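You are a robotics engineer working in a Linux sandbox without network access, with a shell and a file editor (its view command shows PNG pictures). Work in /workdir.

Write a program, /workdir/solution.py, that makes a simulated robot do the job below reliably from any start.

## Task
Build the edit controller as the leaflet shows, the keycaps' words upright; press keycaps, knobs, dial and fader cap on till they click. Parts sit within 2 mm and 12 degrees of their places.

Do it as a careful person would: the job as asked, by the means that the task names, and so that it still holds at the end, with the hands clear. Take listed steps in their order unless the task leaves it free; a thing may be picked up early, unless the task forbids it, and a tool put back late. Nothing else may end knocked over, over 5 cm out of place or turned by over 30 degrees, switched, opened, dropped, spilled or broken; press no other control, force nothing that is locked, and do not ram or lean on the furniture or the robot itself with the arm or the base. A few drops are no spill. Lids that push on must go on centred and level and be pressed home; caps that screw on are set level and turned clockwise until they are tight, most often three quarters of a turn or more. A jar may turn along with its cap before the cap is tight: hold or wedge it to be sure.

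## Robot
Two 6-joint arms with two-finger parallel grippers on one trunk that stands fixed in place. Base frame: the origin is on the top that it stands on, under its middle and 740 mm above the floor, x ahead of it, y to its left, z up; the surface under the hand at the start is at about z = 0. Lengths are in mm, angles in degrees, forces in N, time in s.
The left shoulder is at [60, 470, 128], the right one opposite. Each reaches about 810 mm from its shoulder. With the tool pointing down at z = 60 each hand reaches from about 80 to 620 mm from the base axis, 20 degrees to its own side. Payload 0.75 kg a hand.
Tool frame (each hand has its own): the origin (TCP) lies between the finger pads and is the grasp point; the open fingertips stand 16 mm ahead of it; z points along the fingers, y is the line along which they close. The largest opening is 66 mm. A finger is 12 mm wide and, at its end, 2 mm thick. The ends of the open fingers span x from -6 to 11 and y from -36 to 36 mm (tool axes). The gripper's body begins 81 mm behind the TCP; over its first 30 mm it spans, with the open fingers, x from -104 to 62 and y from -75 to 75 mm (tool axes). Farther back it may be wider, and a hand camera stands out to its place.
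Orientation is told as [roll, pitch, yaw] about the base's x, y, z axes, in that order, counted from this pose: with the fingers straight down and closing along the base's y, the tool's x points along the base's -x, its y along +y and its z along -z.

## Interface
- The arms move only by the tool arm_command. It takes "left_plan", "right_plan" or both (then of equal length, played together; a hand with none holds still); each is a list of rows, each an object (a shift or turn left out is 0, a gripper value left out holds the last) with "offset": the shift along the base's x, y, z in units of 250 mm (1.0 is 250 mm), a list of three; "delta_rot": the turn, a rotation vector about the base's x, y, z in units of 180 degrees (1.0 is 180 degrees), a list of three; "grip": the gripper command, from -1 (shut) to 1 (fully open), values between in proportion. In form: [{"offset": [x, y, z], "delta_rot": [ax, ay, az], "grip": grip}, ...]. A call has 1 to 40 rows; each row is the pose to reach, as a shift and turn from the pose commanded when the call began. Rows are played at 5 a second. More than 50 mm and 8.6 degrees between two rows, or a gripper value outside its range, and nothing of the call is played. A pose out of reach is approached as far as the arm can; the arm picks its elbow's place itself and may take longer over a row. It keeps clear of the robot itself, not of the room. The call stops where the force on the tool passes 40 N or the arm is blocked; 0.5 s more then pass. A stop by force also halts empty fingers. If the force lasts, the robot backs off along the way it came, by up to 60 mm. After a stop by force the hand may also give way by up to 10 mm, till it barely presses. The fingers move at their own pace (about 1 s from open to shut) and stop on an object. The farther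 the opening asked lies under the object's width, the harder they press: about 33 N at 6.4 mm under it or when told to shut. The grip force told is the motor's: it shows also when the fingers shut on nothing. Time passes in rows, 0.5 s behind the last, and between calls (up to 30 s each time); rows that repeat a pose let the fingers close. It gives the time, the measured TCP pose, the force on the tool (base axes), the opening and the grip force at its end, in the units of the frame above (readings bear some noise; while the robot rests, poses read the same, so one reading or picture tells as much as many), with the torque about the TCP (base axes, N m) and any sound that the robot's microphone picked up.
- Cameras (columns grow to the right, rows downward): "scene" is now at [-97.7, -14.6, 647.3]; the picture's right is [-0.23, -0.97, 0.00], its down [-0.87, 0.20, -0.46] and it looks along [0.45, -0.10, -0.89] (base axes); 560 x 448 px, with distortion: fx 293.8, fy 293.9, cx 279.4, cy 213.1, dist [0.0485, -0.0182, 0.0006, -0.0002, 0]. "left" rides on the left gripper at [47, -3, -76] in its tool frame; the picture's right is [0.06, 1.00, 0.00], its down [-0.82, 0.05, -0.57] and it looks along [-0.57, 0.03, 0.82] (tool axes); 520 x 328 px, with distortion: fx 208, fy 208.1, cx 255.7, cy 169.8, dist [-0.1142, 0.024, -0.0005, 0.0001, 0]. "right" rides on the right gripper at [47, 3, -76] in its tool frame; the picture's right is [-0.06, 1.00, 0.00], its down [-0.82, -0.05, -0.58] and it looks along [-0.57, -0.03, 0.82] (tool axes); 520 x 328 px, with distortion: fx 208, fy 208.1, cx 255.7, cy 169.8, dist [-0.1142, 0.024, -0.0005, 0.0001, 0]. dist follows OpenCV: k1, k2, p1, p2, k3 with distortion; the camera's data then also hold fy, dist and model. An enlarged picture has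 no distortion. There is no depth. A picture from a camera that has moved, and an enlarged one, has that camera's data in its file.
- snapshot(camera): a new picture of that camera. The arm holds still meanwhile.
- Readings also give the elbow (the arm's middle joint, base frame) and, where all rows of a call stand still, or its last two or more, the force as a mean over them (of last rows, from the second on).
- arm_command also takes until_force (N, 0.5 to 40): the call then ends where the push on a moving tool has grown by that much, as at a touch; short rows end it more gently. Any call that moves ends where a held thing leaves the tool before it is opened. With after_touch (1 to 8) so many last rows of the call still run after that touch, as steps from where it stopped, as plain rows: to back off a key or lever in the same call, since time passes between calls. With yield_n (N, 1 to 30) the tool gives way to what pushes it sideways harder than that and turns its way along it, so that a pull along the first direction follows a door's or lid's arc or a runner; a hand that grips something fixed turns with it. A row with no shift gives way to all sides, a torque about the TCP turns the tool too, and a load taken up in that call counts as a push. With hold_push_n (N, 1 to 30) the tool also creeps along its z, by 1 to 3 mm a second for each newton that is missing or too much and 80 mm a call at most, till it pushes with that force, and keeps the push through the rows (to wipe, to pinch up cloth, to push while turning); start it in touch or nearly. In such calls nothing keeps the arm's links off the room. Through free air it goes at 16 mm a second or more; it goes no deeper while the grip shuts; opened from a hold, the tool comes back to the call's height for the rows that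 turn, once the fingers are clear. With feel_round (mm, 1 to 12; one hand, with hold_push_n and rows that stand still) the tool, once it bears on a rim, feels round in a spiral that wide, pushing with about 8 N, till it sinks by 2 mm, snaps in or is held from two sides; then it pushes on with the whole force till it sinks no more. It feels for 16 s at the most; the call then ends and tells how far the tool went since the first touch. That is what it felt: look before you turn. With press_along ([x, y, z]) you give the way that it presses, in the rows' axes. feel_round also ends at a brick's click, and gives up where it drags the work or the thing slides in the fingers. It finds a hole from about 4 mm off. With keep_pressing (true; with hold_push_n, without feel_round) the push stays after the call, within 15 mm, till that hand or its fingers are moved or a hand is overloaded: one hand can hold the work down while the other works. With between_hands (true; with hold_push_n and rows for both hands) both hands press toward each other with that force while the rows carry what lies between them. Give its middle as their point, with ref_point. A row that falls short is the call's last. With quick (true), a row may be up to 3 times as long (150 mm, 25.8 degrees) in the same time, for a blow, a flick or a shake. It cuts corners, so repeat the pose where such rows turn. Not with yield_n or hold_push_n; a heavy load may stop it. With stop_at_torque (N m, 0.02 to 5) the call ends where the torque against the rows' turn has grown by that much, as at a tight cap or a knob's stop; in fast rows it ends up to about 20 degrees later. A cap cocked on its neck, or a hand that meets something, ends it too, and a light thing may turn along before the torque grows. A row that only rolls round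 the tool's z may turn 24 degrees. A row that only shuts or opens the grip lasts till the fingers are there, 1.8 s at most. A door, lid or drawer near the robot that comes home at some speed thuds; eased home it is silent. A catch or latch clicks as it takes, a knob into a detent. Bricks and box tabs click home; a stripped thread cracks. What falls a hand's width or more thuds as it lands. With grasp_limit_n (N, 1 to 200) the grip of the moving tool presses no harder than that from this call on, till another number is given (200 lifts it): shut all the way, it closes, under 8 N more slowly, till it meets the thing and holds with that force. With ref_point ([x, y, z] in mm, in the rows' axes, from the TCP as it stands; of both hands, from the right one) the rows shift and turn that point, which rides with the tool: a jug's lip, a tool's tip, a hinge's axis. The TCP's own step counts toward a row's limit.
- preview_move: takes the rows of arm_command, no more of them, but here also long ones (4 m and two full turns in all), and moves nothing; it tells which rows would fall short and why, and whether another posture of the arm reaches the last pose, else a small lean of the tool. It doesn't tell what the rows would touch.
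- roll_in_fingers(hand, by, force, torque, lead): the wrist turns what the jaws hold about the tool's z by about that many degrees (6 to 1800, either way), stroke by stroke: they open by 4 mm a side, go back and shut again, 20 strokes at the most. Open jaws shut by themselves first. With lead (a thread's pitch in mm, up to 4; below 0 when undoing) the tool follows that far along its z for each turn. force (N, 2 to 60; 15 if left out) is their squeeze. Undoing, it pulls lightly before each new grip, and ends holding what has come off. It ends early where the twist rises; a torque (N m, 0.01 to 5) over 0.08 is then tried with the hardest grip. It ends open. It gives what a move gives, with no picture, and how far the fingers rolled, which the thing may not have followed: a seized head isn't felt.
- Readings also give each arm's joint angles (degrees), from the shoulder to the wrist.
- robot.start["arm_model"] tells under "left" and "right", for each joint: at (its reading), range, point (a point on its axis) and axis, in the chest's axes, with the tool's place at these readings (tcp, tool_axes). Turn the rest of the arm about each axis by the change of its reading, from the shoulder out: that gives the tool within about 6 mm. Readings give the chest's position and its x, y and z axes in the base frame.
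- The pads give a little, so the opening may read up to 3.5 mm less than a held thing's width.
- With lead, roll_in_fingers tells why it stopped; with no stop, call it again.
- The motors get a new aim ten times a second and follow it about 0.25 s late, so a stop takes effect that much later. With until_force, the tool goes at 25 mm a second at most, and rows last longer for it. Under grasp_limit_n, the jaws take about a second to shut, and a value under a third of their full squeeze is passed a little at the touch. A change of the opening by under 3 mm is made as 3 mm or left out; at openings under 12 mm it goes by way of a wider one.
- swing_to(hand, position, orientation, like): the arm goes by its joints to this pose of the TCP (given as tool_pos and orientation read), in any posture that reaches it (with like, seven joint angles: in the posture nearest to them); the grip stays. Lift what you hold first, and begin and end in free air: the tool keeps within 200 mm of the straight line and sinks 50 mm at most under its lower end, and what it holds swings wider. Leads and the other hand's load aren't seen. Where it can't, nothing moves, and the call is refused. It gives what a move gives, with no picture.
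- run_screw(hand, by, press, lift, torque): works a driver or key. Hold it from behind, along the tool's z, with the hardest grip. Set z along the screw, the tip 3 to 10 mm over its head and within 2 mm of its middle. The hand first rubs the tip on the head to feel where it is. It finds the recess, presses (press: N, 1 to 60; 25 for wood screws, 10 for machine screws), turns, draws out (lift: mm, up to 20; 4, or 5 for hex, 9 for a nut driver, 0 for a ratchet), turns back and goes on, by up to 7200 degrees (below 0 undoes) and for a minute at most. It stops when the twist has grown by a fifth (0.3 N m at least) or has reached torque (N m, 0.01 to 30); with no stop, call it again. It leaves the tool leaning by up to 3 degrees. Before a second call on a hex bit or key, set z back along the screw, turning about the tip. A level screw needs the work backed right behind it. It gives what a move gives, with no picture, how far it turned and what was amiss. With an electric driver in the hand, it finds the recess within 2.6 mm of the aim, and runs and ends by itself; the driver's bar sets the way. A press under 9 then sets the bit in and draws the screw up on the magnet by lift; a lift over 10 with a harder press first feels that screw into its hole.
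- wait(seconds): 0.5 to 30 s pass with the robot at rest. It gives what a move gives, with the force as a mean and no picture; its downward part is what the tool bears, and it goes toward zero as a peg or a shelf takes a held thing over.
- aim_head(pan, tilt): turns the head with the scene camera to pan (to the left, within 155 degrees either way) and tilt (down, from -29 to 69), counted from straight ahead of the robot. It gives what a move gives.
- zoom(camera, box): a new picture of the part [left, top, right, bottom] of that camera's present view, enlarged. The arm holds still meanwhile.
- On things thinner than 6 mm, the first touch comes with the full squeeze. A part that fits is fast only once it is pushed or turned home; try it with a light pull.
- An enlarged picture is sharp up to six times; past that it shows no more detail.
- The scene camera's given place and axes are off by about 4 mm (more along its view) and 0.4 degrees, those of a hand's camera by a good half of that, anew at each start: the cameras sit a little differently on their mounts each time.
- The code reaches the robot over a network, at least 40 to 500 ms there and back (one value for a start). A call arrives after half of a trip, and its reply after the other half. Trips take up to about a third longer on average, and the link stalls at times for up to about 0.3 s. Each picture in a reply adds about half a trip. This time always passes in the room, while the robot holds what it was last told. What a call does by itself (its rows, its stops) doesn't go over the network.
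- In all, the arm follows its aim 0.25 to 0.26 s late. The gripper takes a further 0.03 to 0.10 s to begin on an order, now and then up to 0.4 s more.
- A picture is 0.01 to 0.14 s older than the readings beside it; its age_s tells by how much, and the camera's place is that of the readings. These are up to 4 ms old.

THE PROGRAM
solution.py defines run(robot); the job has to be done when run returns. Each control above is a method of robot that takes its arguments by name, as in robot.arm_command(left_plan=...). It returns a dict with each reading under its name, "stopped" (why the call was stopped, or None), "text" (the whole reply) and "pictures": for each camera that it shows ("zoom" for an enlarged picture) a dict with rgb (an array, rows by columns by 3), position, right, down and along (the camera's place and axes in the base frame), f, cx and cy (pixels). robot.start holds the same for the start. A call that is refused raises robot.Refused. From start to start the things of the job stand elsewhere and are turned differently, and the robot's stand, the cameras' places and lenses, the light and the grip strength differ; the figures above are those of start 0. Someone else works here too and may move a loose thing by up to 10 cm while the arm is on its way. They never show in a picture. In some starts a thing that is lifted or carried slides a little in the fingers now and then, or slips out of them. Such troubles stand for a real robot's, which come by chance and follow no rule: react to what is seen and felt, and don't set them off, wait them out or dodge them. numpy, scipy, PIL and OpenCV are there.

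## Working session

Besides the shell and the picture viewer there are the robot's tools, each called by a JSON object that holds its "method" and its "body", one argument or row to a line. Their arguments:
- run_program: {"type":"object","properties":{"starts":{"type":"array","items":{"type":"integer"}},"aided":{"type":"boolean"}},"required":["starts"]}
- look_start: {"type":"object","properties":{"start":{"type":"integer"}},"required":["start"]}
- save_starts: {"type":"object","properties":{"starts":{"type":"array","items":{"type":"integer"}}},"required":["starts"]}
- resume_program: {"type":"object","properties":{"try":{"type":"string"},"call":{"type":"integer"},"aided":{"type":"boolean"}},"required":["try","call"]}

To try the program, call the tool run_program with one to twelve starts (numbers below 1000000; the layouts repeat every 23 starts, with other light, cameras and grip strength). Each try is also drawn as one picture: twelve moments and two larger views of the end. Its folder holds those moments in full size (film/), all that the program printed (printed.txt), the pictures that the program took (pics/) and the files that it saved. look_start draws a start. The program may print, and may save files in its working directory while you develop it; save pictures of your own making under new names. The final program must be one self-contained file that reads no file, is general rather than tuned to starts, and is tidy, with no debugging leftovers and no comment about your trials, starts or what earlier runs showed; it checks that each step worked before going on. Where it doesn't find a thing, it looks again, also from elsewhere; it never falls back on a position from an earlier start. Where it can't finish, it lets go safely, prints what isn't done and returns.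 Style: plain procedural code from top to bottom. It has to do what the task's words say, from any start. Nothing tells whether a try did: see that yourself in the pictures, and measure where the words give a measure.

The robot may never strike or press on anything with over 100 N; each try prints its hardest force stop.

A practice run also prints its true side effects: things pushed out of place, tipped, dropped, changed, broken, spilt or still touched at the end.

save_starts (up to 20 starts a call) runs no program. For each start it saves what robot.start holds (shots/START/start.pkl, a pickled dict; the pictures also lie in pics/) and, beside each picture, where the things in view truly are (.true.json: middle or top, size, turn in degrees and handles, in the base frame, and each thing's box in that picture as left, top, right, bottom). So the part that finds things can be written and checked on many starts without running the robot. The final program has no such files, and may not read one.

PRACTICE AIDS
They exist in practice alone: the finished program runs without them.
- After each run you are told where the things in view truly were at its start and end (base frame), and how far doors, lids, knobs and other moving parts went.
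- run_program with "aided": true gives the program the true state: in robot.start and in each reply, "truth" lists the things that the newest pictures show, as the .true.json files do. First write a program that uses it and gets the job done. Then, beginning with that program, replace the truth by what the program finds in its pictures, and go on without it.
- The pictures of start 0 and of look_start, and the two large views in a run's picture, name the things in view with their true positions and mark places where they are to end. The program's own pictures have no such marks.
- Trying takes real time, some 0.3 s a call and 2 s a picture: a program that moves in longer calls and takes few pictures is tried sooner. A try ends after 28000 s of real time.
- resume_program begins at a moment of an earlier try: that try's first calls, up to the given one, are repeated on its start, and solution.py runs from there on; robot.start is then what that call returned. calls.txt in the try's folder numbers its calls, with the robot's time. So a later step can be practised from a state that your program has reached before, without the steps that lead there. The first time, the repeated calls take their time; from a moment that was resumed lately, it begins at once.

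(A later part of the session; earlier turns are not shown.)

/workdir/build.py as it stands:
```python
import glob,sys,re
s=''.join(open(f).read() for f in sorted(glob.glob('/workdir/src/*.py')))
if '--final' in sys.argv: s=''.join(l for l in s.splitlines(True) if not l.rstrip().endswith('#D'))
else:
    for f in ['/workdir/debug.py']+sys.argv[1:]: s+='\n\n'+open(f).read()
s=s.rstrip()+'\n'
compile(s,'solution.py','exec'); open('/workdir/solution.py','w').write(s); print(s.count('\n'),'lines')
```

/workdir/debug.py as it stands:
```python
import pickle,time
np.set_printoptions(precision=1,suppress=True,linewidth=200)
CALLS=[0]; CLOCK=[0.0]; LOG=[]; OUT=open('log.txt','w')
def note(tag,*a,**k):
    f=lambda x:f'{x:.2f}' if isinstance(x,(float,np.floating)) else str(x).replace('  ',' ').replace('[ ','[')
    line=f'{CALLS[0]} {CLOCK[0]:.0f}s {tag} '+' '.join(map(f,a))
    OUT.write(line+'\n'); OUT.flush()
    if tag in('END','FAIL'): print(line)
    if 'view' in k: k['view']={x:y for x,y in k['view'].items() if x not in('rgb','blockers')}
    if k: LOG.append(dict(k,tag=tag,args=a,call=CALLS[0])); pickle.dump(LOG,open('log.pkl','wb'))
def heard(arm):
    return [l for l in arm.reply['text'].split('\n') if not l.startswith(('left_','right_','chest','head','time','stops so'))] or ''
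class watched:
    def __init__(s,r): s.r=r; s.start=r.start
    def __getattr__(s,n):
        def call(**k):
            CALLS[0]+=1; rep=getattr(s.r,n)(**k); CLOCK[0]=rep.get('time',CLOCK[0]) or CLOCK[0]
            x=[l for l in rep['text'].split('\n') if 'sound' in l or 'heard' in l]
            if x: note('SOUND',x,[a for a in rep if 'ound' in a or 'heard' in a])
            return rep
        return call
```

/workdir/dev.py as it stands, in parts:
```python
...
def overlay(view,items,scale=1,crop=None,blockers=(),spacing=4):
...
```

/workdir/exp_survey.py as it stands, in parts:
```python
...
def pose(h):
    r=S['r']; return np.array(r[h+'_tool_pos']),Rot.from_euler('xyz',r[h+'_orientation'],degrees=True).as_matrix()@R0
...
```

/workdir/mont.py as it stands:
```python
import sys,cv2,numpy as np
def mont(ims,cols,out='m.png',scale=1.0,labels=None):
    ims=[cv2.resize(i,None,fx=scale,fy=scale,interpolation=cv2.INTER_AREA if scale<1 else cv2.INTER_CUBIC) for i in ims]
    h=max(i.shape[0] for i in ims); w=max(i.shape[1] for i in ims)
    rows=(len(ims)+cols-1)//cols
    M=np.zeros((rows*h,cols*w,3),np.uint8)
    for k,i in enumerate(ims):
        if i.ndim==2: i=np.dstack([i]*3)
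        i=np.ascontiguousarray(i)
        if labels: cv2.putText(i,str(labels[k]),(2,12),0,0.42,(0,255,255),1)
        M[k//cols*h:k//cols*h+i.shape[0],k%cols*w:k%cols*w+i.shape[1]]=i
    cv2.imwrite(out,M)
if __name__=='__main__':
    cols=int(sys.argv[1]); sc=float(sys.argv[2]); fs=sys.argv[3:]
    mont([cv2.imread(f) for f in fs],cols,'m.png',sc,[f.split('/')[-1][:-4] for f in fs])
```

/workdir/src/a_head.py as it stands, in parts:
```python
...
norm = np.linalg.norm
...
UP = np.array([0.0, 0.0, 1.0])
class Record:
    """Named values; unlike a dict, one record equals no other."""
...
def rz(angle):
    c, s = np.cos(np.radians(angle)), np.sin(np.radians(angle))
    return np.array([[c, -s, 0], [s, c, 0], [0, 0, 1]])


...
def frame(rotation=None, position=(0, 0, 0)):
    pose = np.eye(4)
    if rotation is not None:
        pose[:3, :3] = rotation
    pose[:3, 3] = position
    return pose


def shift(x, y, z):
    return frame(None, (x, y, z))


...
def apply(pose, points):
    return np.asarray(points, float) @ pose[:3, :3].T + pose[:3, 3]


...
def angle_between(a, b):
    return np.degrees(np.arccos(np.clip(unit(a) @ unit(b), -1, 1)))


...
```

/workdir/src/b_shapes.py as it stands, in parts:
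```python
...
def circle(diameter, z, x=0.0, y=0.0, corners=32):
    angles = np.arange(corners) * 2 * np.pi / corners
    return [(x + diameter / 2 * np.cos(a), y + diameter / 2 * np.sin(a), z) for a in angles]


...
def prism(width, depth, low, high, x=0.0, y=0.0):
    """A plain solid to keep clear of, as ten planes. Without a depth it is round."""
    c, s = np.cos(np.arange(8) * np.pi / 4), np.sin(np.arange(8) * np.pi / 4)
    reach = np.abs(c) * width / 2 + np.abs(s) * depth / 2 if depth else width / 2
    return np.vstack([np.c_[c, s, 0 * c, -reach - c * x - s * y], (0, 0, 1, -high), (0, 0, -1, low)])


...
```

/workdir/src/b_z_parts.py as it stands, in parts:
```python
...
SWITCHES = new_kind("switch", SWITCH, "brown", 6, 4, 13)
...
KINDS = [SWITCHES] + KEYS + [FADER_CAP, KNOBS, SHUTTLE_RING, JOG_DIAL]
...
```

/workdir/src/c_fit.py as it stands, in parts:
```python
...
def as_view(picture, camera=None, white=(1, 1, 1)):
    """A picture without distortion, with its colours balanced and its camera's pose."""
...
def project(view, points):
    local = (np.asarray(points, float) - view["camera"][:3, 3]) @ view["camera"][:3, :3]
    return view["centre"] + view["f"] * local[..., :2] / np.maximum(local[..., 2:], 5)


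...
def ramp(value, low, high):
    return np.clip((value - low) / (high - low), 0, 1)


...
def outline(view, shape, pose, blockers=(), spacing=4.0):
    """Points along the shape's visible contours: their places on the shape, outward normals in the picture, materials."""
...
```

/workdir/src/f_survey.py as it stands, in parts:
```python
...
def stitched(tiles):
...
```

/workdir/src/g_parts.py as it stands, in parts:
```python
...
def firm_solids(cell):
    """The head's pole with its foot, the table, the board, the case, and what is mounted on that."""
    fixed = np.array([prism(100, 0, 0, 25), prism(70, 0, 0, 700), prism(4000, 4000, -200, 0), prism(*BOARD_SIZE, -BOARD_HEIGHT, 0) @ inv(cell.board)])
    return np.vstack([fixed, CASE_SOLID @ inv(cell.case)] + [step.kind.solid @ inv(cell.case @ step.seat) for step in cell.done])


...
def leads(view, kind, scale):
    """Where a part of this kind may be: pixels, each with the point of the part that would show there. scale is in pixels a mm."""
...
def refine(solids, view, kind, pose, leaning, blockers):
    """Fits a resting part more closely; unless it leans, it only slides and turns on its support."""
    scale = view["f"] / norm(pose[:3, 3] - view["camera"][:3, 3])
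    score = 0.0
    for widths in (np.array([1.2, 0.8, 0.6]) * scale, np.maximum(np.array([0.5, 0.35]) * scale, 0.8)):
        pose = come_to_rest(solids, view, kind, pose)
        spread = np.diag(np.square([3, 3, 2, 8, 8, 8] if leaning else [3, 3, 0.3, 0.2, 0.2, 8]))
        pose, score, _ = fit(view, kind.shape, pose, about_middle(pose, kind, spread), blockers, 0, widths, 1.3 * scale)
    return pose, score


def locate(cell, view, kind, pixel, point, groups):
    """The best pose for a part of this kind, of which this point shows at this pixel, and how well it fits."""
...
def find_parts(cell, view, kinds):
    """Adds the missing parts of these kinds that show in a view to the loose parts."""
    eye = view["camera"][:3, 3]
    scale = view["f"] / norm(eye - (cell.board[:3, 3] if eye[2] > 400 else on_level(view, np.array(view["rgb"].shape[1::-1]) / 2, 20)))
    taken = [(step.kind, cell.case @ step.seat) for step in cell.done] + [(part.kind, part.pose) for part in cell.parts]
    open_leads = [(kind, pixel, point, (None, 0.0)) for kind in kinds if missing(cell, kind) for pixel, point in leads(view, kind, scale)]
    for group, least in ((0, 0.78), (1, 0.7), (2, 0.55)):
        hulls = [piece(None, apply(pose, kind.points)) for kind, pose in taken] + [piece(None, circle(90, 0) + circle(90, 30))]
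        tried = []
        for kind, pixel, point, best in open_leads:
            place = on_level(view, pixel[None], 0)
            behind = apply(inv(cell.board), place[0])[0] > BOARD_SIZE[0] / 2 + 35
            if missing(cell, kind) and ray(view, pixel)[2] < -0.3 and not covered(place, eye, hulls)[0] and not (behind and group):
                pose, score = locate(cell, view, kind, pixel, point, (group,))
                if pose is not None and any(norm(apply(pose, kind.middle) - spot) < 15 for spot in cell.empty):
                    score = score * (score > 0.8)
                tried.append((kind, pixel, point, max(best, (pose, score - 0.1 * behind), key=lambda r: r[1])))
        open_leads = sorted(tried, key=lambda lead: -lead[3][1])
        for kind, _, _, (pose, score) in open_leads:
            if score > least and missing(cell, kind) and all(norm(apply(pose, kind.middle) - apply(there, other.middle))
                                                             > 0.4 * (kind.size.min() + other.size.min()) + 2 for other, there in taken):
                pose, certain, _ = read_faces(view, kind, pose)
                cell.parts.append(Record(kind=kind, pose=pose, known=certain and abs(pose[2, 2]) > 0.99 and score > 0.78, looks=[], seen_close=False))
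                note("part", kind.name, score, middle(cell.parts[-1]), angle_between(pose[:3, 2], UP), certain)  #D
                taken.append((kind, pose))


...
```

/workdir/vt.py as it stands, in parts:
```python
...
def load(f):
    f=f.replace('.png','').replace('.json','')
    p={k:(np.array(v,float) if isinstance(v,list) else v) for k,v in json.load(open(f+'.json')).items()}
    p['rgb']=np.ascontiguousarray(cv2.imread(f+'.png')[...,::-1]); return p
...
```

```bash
        cost += 10 * ramp(abs(sight @ part.pose[:3, 2]), 0.75, 0.3) + sum(6 * ramp(angle_between(sight, other), 70, 20) for other in part.looks)
        options.append((cost, arm, tool, sight))
    cost, arm, tool, sight = min(options, key=lambda option: option[0])
    note("inspect", part.kind.name, arm.hand, cost)  #D
    part.looks.append(sight)
    seen = cost < 100 and travel(cell, arm, tool, 66) and recognise(cell, arm, part, 2.5)
    part.known = part.known or (seen and len(part.looks) >= 3)
    return seen or len(part.looks) < 2


def search(cell, kind):
    """Looks for a part with the hands' cameras, first behind the case, where the head cannot see."""
    behind = cell.case[:3, 3] + (80, 0, 0)
    for spot in sorted((np.array([x, y, 10.0]) for x in (130, 340) for y in range(-400, 401, 160)), key=lambda spot: norm(spot - behind)):
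        arm = cell.arms[int(spot[1] < 0)]
        pose = viewpoint(arm, spot, 0, (-15, 0), 210)
        if missing(cell, kind) and pose is not None and travel(cell, arm, pose, 66):
            note("search", kind.name, spot)  #D
            find_parts(cell, look(arm, spot, 1.6), [kind])
    for part in cell.parts:
        part.seen_close = part.seen_close or part.kind is kind
    return any(part.kind is kind for part in cell.parts)


# ---------------------------------------------------------------- taking and setting down

def holding(arm):
    """Tells whether the part is still between the fingers, and forgets it if not."""
    if arm.gap < 2.5:
        if arm.held: note("DROPPED", arm.held.kind.name, tool_pose(arm)[:3, 3])  #D
        arm.held = None
    return arm.held is not None


def let_go(arm):
    """Opens the fingers a little and draws them back along their length."""
    command(arm, [arm.aim] * 3, min(max(arm.gap, arm.width) + 8, 66))
    arm.held = None
    here = tool_pose(arm)
    go(arm, [here @ shift(0, 0, -14), moved(here @ shift(0, 0, -STANDOFF), (0, 0, 3))], 12)


def pick(cell, move):
    """Takes a part and lifts it. Returns True if it is held, None if it lies otherwise than was thought, and False if the grasp failed."""
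    arm, part = move.arm, move.part
    if not travel(cell, arm, move.tool @ shift(0, 0, -STANDOFF), move.gap) or not recognise(cell, arm, part, 2.5):
        return False
    tool = part.pose @ inv(move.hold)
    if not part.known or norm(apply(tool, PINCH) - apply(move.tool, PINCH)) > 7 or norm(turn_vector(inv(move.tool) @ tool)) > 12:
        return None
    miss = close_in(arm, tool)
    note("closed in", tool[:3, :3].T @ miss, arm.force)  #D
    arm.width = move.width
    if norm(miss) < 5:
        command(arm, [arm.aim] * 2, 0)
    note("shut", arm.gap, move.width)  #D
    if abs(arm.gap + 1 - move.width) > 3:
        let_go(arm)
        return False
    cell.parts.remove(part)
    arm.held, arm.hold = part, moved(move.hold, tool[:3, :3].T @ miss * (1, 0, 1))
    go(arm, [moved(tool_pose(arm), (0, 0, 25))], 10)
    return holding(arm)


def set_down(cell, arm, release, rest):
    """Leaves the held part at a free spot and looks at how it has come to lie."""
    part, tool = arm.held, release @ inv(arm.hold)
    if not travel(cell, arm, moved(tool, 25 * UP)) or not holding(arm):
        return False
    if lower(arm, tool, UP, 2.5) and tool_pose(arm)[2, 3] > tool[2, 3] + 2 and arm.force[2] < 5:
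        bear(arm, UP, 6)
    note("set down", tool_pose(arm)[:3, 3] - tool[:3, 3], arm.force)  #D
    bear(arm, UP, 1)
    part.pose, part.looks, part.known = moved(rest, (tool_pose(arm) - tool)[:3, 3] * (1, 1, 0)), [], True
    let_go(arm)
    cell.parts.append(part)
    recognise(cell, arm, part, 2.2)
    return True


def put_aside(cell, arm, step):
    """Leaves the held part at the nearest free spot, upright if it can."""
    room, move = surroundings(cell), Record(arm=arm, part=arm.held, hold=arm.hold, width=arm.width)
    spots = free_spots(cell, room, arm, arm.held, step)
    options = [(cost + 3 * needed + price + rank / 2, release, rest) for cost, tilt, below, needed in rests(arm.held.kind, arm.hold)
               for rank, spot in enumerate(spots) for price, release, rest in placings(room, move, spot, tilt, below)[:1]]
    note("PUT ASIDE", arm.held.kind.name, len(options))  #D
    for _, release, rest in sorted(options, key=lambda option: option[0])[:3]:
        if holding(arm):
            set_down(cell, arm, release, rest)
    if holding(arm):
        axes = overhead(arm, tool_pose(arm))[:3, :3]
        travel(cell, arm, frame(axes, (spots + [SHOULDERS[arm.hand] * (2, 0.4, 0)])[0] + 30 * UP - axes @ PINCH))
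        let_go(arm)


# ---------------------------------------------------------------- putting a part on the case

def measure_hold(arm):
    """Looks at how the part sits in the fingers. Tells whether it was seen."""
    kind, tool = arm.held.kind, tool_pose(arm)
    view = look(arm, apply(tool @ arm.hold, kind.middle), min(3.5, 115 / kind.size[0]))
    view["camera"], blockers = inv(tool) @ view["camera"], [(fingers(arm.gap), np.eye(4))]
    sight = apply(arm.hold, kind.middle) - view["camera"][:3, 3]
    scale, results = view["f"] / norm(sight), []
    for reach, depths, tilts in ((4, (-3, 0, 3), (-5, 0, 5)), (9, (-7, 0, 7), (-30, -20, -10, 0, 10, 20, 30))):
        for deeper, tilt in itertools.product(depths, tilts):
            guess = moved(shift(*PINCH) @ frame(ry(tilt)) @ shift(*-PINCH) @ arm.hold, deeper * unit(sight))
            spread = about_middle(guess, kind, np.diag(np.square([2, 1, 2, 2 if kind is SHUTTLE_RING else 0.6, 3, 0.6])))
            pose, score, _ = fit(view, kind.shape, guess, spread, blockers, reach, np.array([0.7, 0.45, 0.3, 0.2, 0.2]) * scale, 0.9 * scale)
            change = untwist(shift(*-PINCH) @ pose @ inv(arm.hold) @ shift(*PINCH))
            results.append((score - min(0.01 * norm(change / (1, 1, 1, 2, 2, 2)), 0.06), pose))
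        score, pose = max(results, key=lambda r: r[0])
        if score > 0.62:
            break
    note("hold", kind.name, score, untwist(shift(*-PINCH) @ pose @ inv(arm.hold) @ shift(*PINCH)), view=view, guess=arm.hold, pose=pose, gap=arm.gap)  #D
    if score > 0.45:
        read, certain, match = read_faces(view, kind, pose)
        if kind.word: note("faces", certain, match, norm(turn_vector(inv(pose) @ read)))  #D
        arm.hold = read if certain and match > 0.6 and kind.word else pose
    return score > 0.45


def measure_case(cell, arm, kind, pose):
    """The case's pose as this hand's camera sees it past a part, or None. Where it juts out over the board's edge it may have tipped."""
    view = look(arm, None, 1.25)
    shape = CASE + [one for step in cell.done for one in placed(step.kind.shape, step.seat)]
    edge = cell.board @ shift(-BOARD_SIZE[0] / 2, 0, 0)
    juts = apply(inv(edge) @ cell.case, oblong(260, 136, 0))[:, 0].min() < -20
    best = None, 0.0
    for reach, tips in ((5, (0,)), (5, (-3, -6, -9, 3, 6, 9) * juts), (22, (0,))):
        for tip in tips:
            guess = edge @ frame(ry(tip)) @ inv(edge) @ cell.case
            found = fit(view, shape, guess, [4, 4, 2, 1 + juts, 1 + juts, 1.5], view["blockers"] + [(kind.shape, pose)], reach, (4, 2.5, 1.5, 1, 0.8, 0.8), 3.5)
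            best = max(best, found[:2], key=lambda r: r[1])
        if best[1] > 0.8:
            break
    note("case", best[1], None if best[0] is None else untwist(inv(cell.case) @ best[0]), view=view, guess=cell.case, pose=best[0], hiding=pose, kind=kind.name, tool=tool_pose(arm), gap=arm.gap, done=len(cell.done))  #D
    return best[0] if best[1] > 0.62 else None


def set_on(cell, arm, step, target):
    """Sets the held part on what it goes on. The aim is corrected by each miss, and later spirals out. Tells whether it went on."""
    kind, offset, tries = step.kind, np.zeros(2), 0
    for _ in range(14):
        above = target @ shift(0, 0, step.depth + 16)
        if not (travel(cell, arm, cell.case @ above @ inv(arm.hold)) and holding(arm) and measure_hold(arm)):
            return False
        case = measure_case(cell, arm, kind, tool_pose(arm) @ arm.hold)
        if case is None:
            return False
        cell.case, tool = case, case @ target @ inv(arm.hold)
        if strain(arm, tool) + crowding(surroundings(cell), tool, min(arm.width + 8, 66)) > 70:
            note("UNFIT", strain(arm, tool), crowding(surroundings(cell), tool, min(arm.width + 8, 66)))  #D
            return False
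        if norm(untwist(inv(case @ above) @ tool_pose(arm) @ arm.hold) / (10, 10, 16, 6, 6, 6)) > 1:
            continue
        up, entry = case[:3, 2], case @ target @ shift(*offset, step.depth)
        if not lower(arm, entry @ inv(arm.hold), up, min(step.depth, 5.5)):
            return False
        if (inv(entry) @ tool_pose(arm) @ arm.hold)[2, 3] > -4 and arm.force @ up < 5:
            bear(arm, up, 7)
        seen = measure_case(cell, arm, kind, tool_pose(arm) @ arm.hold)
        miss = (inv((case if seen is None else seen) @ target) @ tool_pose(arm) @ arm.hold)[:3, 3]
        note("set on", kind.name, tries, miss, untwist(inv(case @ target) @ tool_pose(arm) @ arm.hold), arm.force)  #D
        if miss[2] < step.depth - 3 and norm(miss[:2]) < 3:
            return holding(arm)
        tries += 1
        offset -= (miss[:2] - spiral(tries - 1)) * (1 if tries == 1 else 0.6) + spiral(tries - 1) - spiral(tries)
        offset *= min(1, 6 / norm(offset))
    return False


def spiral(tries):
    return rz(137 * tries)[:2, 0] * (0.6 + 0.11 * tries) * (tries > 2)


def seated(cell, arm, step, target):
    """Looks whether a part sits on its seat, and notes where the case is now."""
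    kind = step.kind
    case = measure_case(cell, arm, kind, cell.case @ target)
    if case is None:
        return False
    cell.case, seat = case, case @ target
    view = look(arm, apply(seat, kind.middle), min(2.5, 115 / kind.size[0]))
    pose, score, _ = max((fit(view, kind.shape, seat @ shift(0, 0, rise), [0.5, 0.5, 3, 1.5, 1.5, 3], view["blockers"], 0, (5, 3, 2, 1.5, 1.3))
                          for rise in (-3, 0, 3, 7)), key=lambda r: r[1])
    miss = untwist(inv(seat) @ pose)
    note("after", kind.name, score, miss, view=view, guess=seat, pose=pose)  #D
    return score > 0.5 and norm(miss[:2]) < 2.5 and -2.5 < miss[2] < 2 + 2 * step.clicks and norm(miss[3:5]) < 7


def press(cell, arm, step, hardest):
    """Presses on a part's top with the shut fingertips, harder and harder, until it clicks."""
    up, here, clicks = cell.case[:3, 2], tool_pose(arm), arm.clicks
    axes = turn_onto(here[:3, 2], -up) @ here[:3, :3]
    top = apply(cell.case @ step.seat, (step.kind.size[2] + 1) * UP)
    command(arm, [arm.aim], 0)
    going, force = lower(arm, frame(axes, top - axes @ (PINCH + 2 * UP)), up, 3), 6
    while going and arm.clicks == clicks and force < 1.4 * hardest and arm.force @ up < hardest:
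        force += 4 if arm.force @ up < 30 else 2
        going = bear(arm, up, force)
        note("press", force, cell.case[:3, :3].T @ (apply(tool_pose(arm), PINCH + 2 * UP) - top), arm.force, heard(arm))  #D
    bear(arm, up, 2)
    go(arm, [moved(tool_pose(arm), 12 * up), moved(frame(axes, top - axes @ PINCH), 30 * up)], 5)


def mount(cell, arm, step):
    """Puts the held part on its seat and presses it home. Tells whether it is there."""
    cost, target = best_seat(cell, surroundings(cell), arm, step, arm.hold, arm.width)
    clicks = arm.clicks
    if cost > 70 or not set_on(cell, arm, step, target):
        return False
    if bear(arm, cell.case[:3, 2], 8):
        bear(arm, cell.case[:3, 2], 1)
    let_go(arm)
    there = seated(cell, arm, step, target)
    if step.clicks and arm.clicks == clicks:
        if there:
            press(cell, arm, step, 35)
        if there and arm.clicks == clicks:
            press(cell, arm, step, 38)
            note("NO CLICK" if arm.clicks == clicks else "LATE CLICK", step.kind.name)  #D
        step.silent = arm.clicks == clicks
    if there or (step.clicks and arm.clicks > clicks):
        cell.done.append(step)
    return step in cell.done
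E
cat > src/k_run.py <<'E'


# ---------------------------------------------------------------- the job

def get_ready(cell):
    """Finds the case, calibrates both arms on it and finds the parts. Tells whether that worked."""
    for tilt in (62, 58, 66, 62):
        cell.robot.aim_head(pan=-3, tilt=tilt)
        cell.board = cell.case = None
        if head_view(cell) is None:
            continue
        case = cell.case
        if all(calibrate(cell, arm) for arm in cell.arms):
            view = head_view(cell)
            if view is not None and norm(untwist(inv(case) @ cell.case)) < 2.5:
                take_stock(cell, view)
                return True
    return False


def next_move(cell, parts, step):
    """The next move for one of these parts, or else one that clears a neighbour out of the way."""
    neighbours = [other for other in cell.parts if other not in parts and any(norm(middle(other) - middle(part)) < 55 for part in parts)]
    for group in [parts] + [[other] for other in neighbours]:
        own = next(other for other in STEPS if other.kind is group[0].kind and other not in cell.done)
        move = plan(cell, group, own, 0 if own is step and group is parts else 1)
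        if move:
            return move
    return None


def work_on(cell, step):
    """Does the next thing that a step needs. Tells whether the parts are still where they are thought to be."""
    on_case = [part for part in cell.parts if (np.abs(apply(inv(cell.case), middle(part)) - 20 * UP) < (130, 68, 20)).all()]
    parts = on_case[:1] or [part for part in cell.parts if part.kind is step.kind]
    if not parts:
        cell.empty = cell.empty if search(cell, step.kind) else []
        return not missing(cell, step.kind) or any(part.kind is step.kind for part in cell.parts)
    known = [part for part in parts if part.known]
    move = next_move(cell, known, step) if known else None
    if move is None:
        part = min(parts, key=lambda part: (part.known, len(part.looks)))
        if inspect(cell, part):
            return True
        note("EMPTY", part.kind.name, middle(part))  #D
        cell.empty.append(middle(part))
        cell.parts.remove(part)
        return False
    arm = move.arm
    note("MOVE", move.part.kind.name, arm.hand, move.cost, move.tool[:3, 3], np.degrees(np.arcsin(move.tool[2, 0])), move.gap, None if move.release is None else move.rest[:3, 3])  #D
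    taken = pick(cell, move)
    if taken is None:
        return True
    if not taken:
        note("MISSED")  #D
        cell.failures.append((arm, move.tool))
        move.part.seen_close = False
        return False
    if set_down(cell, arm, move.release, move.rest) if move.release is not None else mount(cell, arm, step):
        return True
    note("TROUBLE", holding(arm))  #D
    if holding(arm):
        survey(cell)
        if holding(arm) and move.release is None and step is next_step(cell) and mount(cell, arm, step):
            return True
    if not holding(arm):
        return False
    put_aside(cell, arm, step)
    return True


def next_step(cell):
    return next((step for step in STEPS if step not in cell.done), None)


def run(robot):
    robot = watched(robot)  #D
    cell = Record(robot=robot, arms=[new_arm(robot, hand) for hand in SHOULDERS], board=None, case=None, parts=[], done=[], empty=[], failures=[])
    tried = []
    if get_ready(cell):
        while next_step(cell) and tried.count(next_step(cell)) < 16:
            tried.append(next_step(cell))
            if not work_on(cell, tried[-1]):
                survey(cell)
    for arm in cell.arms:
        park(arm)
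    left = [step.kind.name for step in STEPS if step not in cell.done]
    print("Not mounted: " + ", ".join(left) if left else "All parts are mounted.")
    note("END", len(cell.done), [s.kind.name for s in cell.done if getattr(s, "silent", 0)])  #D
    wide_picture(robot)  #D
E
python3 - <<'E'
def sub(f,a,b,n=1):
    s=open(f).read(); assert s.count(a)>=1,(f,a); open(f,'w').write(s.replace(a,b) if n==0 else s.replace(a,b,n))
f='/workdir/src/e_calibrate.py'
sub(f,'''    case, sightings = cell.case, []
''','''    case, sightings = cell.case, []
    arm.errors, arm.white = np.zeros(18), np.ones(3)
''')
sub(f,'''    note("calibrated", arm.hand, len(sightings), misses, arm.errors)  #D
''','''    note("calibrated", arm.hand, len(sightings), misses if sightings else 0, arm.errors)  #D
''')
E
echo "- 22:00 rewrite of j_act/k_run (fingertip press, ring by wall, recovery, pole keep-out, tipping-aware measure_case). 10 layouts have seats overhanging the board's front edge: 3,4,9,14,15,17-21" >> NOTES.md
python3 build.py; cat t_parts.py; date
```

```text
STOP right 8 0.7925 0.74
after BACK 2 0.95 0.92
after IN 2 0.855 0.79
after MARK 2 0.99 0.99
after OUT 2 0.995 0.99
after PLAY 2 0.995 0.99
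after STOP 2 0.94 0.89
after fader 2 0.945 0.93
after jog 2 0.93 0.93
after knob 4 0.6475 0.60
after switch 22 0.819091 0.79
case  149 0.851745 0.64
hold BACK 4 0.9225 0.92
hold IN 5 0.816 0.73
hold MARK 6 0.97 0.95
hold OUT 4 0.955 0.94
hold PLAY 4 0.95 0.94
hold STOP 4 0.9075 0.83
hold fader 6 0.91 0.88
hold jog 5 0.84 0.80
hold knob 12 0.658333 0.58
hold switch 57 0.720526 0.54
press 30 2 0.815 0.80
press 35 6 0.785 0.74
1567 lines
from dev import *
S=pickle.load(open('data/scene.pkl','rb')); ims=[]; out={}
for s in map(int,sys.argv[1:]) if sys.argv[1:] else S:
    cam,L,C,white=S[s]
    v=as_view(stitched([load(f) for f in sorted(glob.glob(f'data/s{s}/*_zoom.png'))]),cam,white)
    cell=Record(board=L,case=C,mounted=[]); t0=time.time()
    parts=find_parts(cell,v); out[s]=[(KINDS.index(p.kind),p.pose) for p in parts]
    print(s,len(parts),round(time.time()-t0),'s',' '.join(f"{p.kind.name[:4]}:{p.score:.2f}"+(f"/{angle_between(p.pose[:3,2],UP):.0f}" if p.pose[2,2]<.99 else '') for p in sorted(parts,key=lambda p:KINDS.index(p.kind))))
    for p in parts:
        if p.pose[2,2]<.99 or p.score<.75: ims.append(overlay(v,[(p.kind.shape,p.pose)],1.8,100,spacing=5))
pickle.dump(out,open('data/parts.pkl','wb')); mont(ims,10)
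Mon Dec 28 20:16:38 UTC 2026
```

```bash
cd /workdir; cat > t_parts.py <<'E'
from dev import *
import dev
S=pickle.load(open('data/scene.pkl','rb')); ims=[]; out={}
sc=[]
dev.note=lambda tag,*a,**k: sc.append(a[1])
for s in map(int,sys.argv[1:]) if sys.argv[1:] else S:
    cam,L,C,white=S[s]; sc.clear()
    v=as_view(stitched([load(f) for f in sorted(glob.glob(f'data/s{s}/*_zoom.png'))]),cam,white)
    cell=Record(board=L,case=C,done=[],parts=[],arms=[],empty=[]); t0=time.time()
    find_parts(cell,v,KINDS); parts=cell.parts; out[s]=[(KINDS.index(p.kind),p.pose) for p in parts]
    for p,x in zip(parts,sc): p.score=x
    print(s,len(parts),round(time.time()-t0),'s',' '.join(f"{p.kind.name[:4]}:{p.score:.2f}"+(f"/{angle_between(p.pose[:3,2],UP):.0f}" if p.pose[2,2]<.99 else '') for p in sorted(parts,key=lambda p:KINDS.index(p.kind))))
    for p in parts:
        if p.pose[2,2]<.99 or p.score<.75: ims.append(overlay(v,[(p.kind.shape,p.pose)],1.6,90,spacing=5))
pickle.dump(out,open('data/parts.pkl','wb')); mont(ims,10)
E
python3 t_parts.py; cat > t_x.py <<'E'
from dev import *
L=pickle.load(open('data/r14/12/log.pkl','rb'))
files=sorted(glob.glob('data/r14/12/pics/*_zoom.png'))
case=frame(rz(-89.8),(271.2,-47.6,43.1)); board=shift(286.3,-46.8,15)
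cell=Record(board=board,case=case,done=[],parts=[],arms=[],empty=[])
P={f:json.load(open(f[:-3]+'json')) for f in files}
for e in L:
    if e['tag']=='see' and e['call'] in(54,140,146):
        c=e['view']['centre']+.5
        f=min(files,key=lambda f:abs(P[f]['cx']-c[0])+abs(P[f]['cy']-c[1])+norm(P[f]['position']-e['view']['camera'][:3,3])/5)
        v=as_view(load(f),e['view']['camera'],e['view']['white']); centre=apply(e['guess'],SWITCHES.middle)
        scale=v['f']/norm(centre-v['camera'][:3,3]); t0=time.time()
        for lead in [lead for lead in leads(v, SWITCHES, scale) if norm(lead[0] - project(v, centre)) < 22 * scale][:2]:
            p,s=locate(cell,v,SWITCHES,*lead,(0,1,2)); print(f,s,apply(p,SWITCHES.middle),p[:3,2],e['pose'][:3,2],time.time()-t0)
E
python3 t_x.py
```

```text
0 17 12 s swit:0.89 swit:0.89 swit:0.83 swit:0.79 swit:0.78 swit:0.73 IN k:1.02 MARK:1.09 OUT :1.09 BACK:1.00/90 STOP:1.08 PLAY:0.90/38 fade:0.98 knob:0.87 knob:0.88/90 shut:0.84 jog :0.88
3 17 11 s swit:0.88 swit:0.85 swit:0.83 swit:0.74/90 swit:0.74 swit:0.71 IN k:0.93 MARK:1.04/90 OUT :1.09 BACK:1.07 STOP:1.03 PLAY:1.07 fade:0.97 knob:0.88 knob:0.88 shut:0.84 jog :0.89
7 17 10 s swit:0.90 swit:0.89 swit:0.89 swit:0.82 swit:0.81 swit:0.74/90 IN k:0.97 MARK:1.08 OUT :1.08 BACK:1.09 STOP:1.07 PLAY:1.04/90 fade:0.96 knob:0.87 knob:0.84 shut:0.82 jog :0.81
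8 17 10 s swit:0.87 swit:0.81 swit:0.80 swit:0.80 swit:0.77 swit:0.76 IN k:0.91 MARK:1.09 OUT :1.09 BACK:1.01/90 STOP:1.09 PLAY:1.00 fade:0.94 knob:0.89 knob:0.88 shut:0.84 jog :0.89
10 17 37 s swit:0.89 swit:0.83 swit:0.81 swit:0.80 swit:0.71/90 swit:0.65/90 IN k:1.00 MARK:1.08/180 OUT :1.09 BACK:1.08 STOP:1.03 PLAY:1.01/179 fade:0.95 knob:0.90 knob:0.85 shut:0.83 jog :0.86
14 17 12 s swit:0.87 swit:0.84 swit:0.83 swit:0.82 swit:0.75 swit:0.73/90 IN k:1.00 MARK:1.08 OUT :1.08 BACK:1.09 STOP:1.03 PLAY:1.08 fade:0.91 knob:0.87 knob:0.87 shut:0.84 jog :0.89
15 17 31 s swit:0.88 swit:0.85 swit:0.83 swit:0.80 swit:0.77/90 swit:0.60/90 IN k:0.96 MARK:1.06 OUT :1.09 BACK:0.79/90 STOP:1.08 PLAY:1.03 fade:0.88 knob:0.92 knob:0.89 shut:0.84 jog :0.89
16 17 8 s swit:0.91 swit:0.89 swit:0.88 swit:0.88 swit:0.85 swit:0.82 IN k:0.96 MARK:1.07 OUT :1.09 BACK:1.08 STOP:1.08 PLAY:1.05 fade:0.85 knob:0.89 knob:0.74/90 shut:0.84 jog :0.90
18 17 34 s swit:0.90 swit:0.86 swit:0.81 swit:0.79 swit:0.74 swit:0.57/90 IN k:0.95 MARK:1.04 OUT :1.09 BACK:1.01/90 STOP:1.05 PLAY:1.05 fade:0.94 knob:0.89 knob:0.82 shut:0.84 jog :0.87
21 17 8 s swit:0.91 swit:0.90 swit:0.90 swit:0.87 swit:0.86 swit:0.81 IN k:1.02 MARK:1.05/90 OUT :1.07 BACK:1.04/90 STOP:1.08 PLAY:1.09 fade:0.98 knob:0.88 knob:0.88 shut:0.84 jog :0.89
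data/r14/12/pics/064_zoom.png 0.7752501581256451 [288.78 186.7   29.75] [ 0.01 -0.    1.  ] [ 0. -0.  1.] 1.4377098083496094
data/r14/12/pics/064_zoom.png 0.6160124375657204 [289.96 186.72  27.16] [ 0.6   0.34 -0.72] [ 0. -0.  1.] 2.741410255432129
data/r14/12/pics/164_zoom.png 0.7289156882565276 [157.37 -45.03  12.66] [-0.98  0.18 -0.04] [-0.98  0.19 -0.04] 2.3129661083221436
data/r14/12/pics/164_zoom.png 0.7260789202247414 [157.45 -45.03  12.75] [-0.98  0.18 -0.04] [-0.98  0.19 -0.04] 4.72920560836792
data/r14/12/pics/171_zoom.png 0.6587803711340856 [153.71 -44.06  10.17] [-0.97  0.22  0.  ] [-0.98  0.21  0.  ] 1.6771337985992432
data/r14/12/pics/171_zoom.png 0.633817509156297 [157.59 -44.58  10.1 ] [ 0.98 -0.15  0.16] [-0.98  0.21  0.  ] 3.1819968223571777
```

View /workdir/m.png

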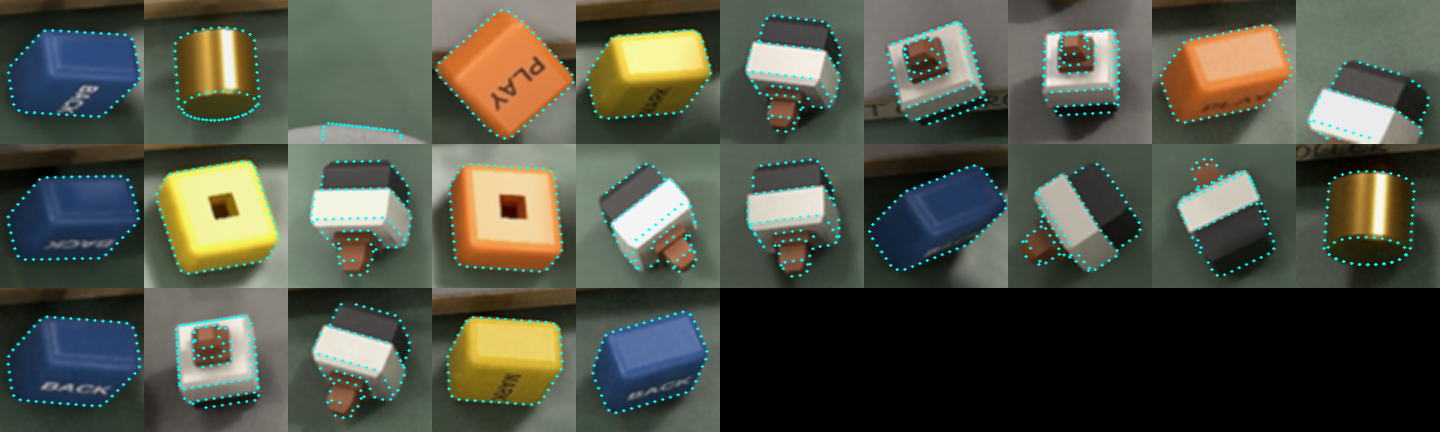

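```bash
cd /workdir; cat > ed.py <<'E'
def sub(f,a,b,n=1):
    f='/workdir/src/'+[x for x in __import__('os').listdir('/workdir/src') if x.startswith(f) and x.endswith('.py')][0]
    s=open(f).read(); assert s.count(a)>=1,(f,a); open(f,'w').write(s.replace(a,b) if n==0 else s.replace(a,b,n))
def cut(f,a,b,new):
    f='/workdir/src/'+[x for x in __import__('os').listdir('/workdir/src') if x.startswith(f) and x.endswith('.py')][0]
    s=open(f).read(); i=s.index(a); j=s.index(b,i) if b else len(s); open(f,'w').write(s[:i]+new+s[j:])
E
python3 - <<'E'
from ed import *
sub('g','''widths, 1.3 * scale)
    return pose, score
''','''widths, 1.3 * scale)
    return pose, score * ramp(len(outline(view, kind.shape, pose, blockers, scale)[0]) / kind.size.max(), 0.8, 2)
''')
sub('g','circle(90, 0) + circle(90, 30)','circle(115, 0) + circle(115, 25)')
sub('g','prism(100, 0, 0, 25)','prism(115, 0, 0, 25)')
E
python3 t_parts.py 0 8 | cut -c1-100; python3 build.py
```

```text
0 17 13 s swit:0.89 swit:0.89 swit:0.83 swit:0.79 swit:0.78 swit:0.73/90 IN k:1.02 MARK:1.09 OUT :1.
8 17 9 s swit:0.87 swit:0.81 swit:0.80 swit:0.80 swit:0.77 swit:0.76 IN k:0.91 MARK:1.09 OUT :1.09 B
1567 lines
```

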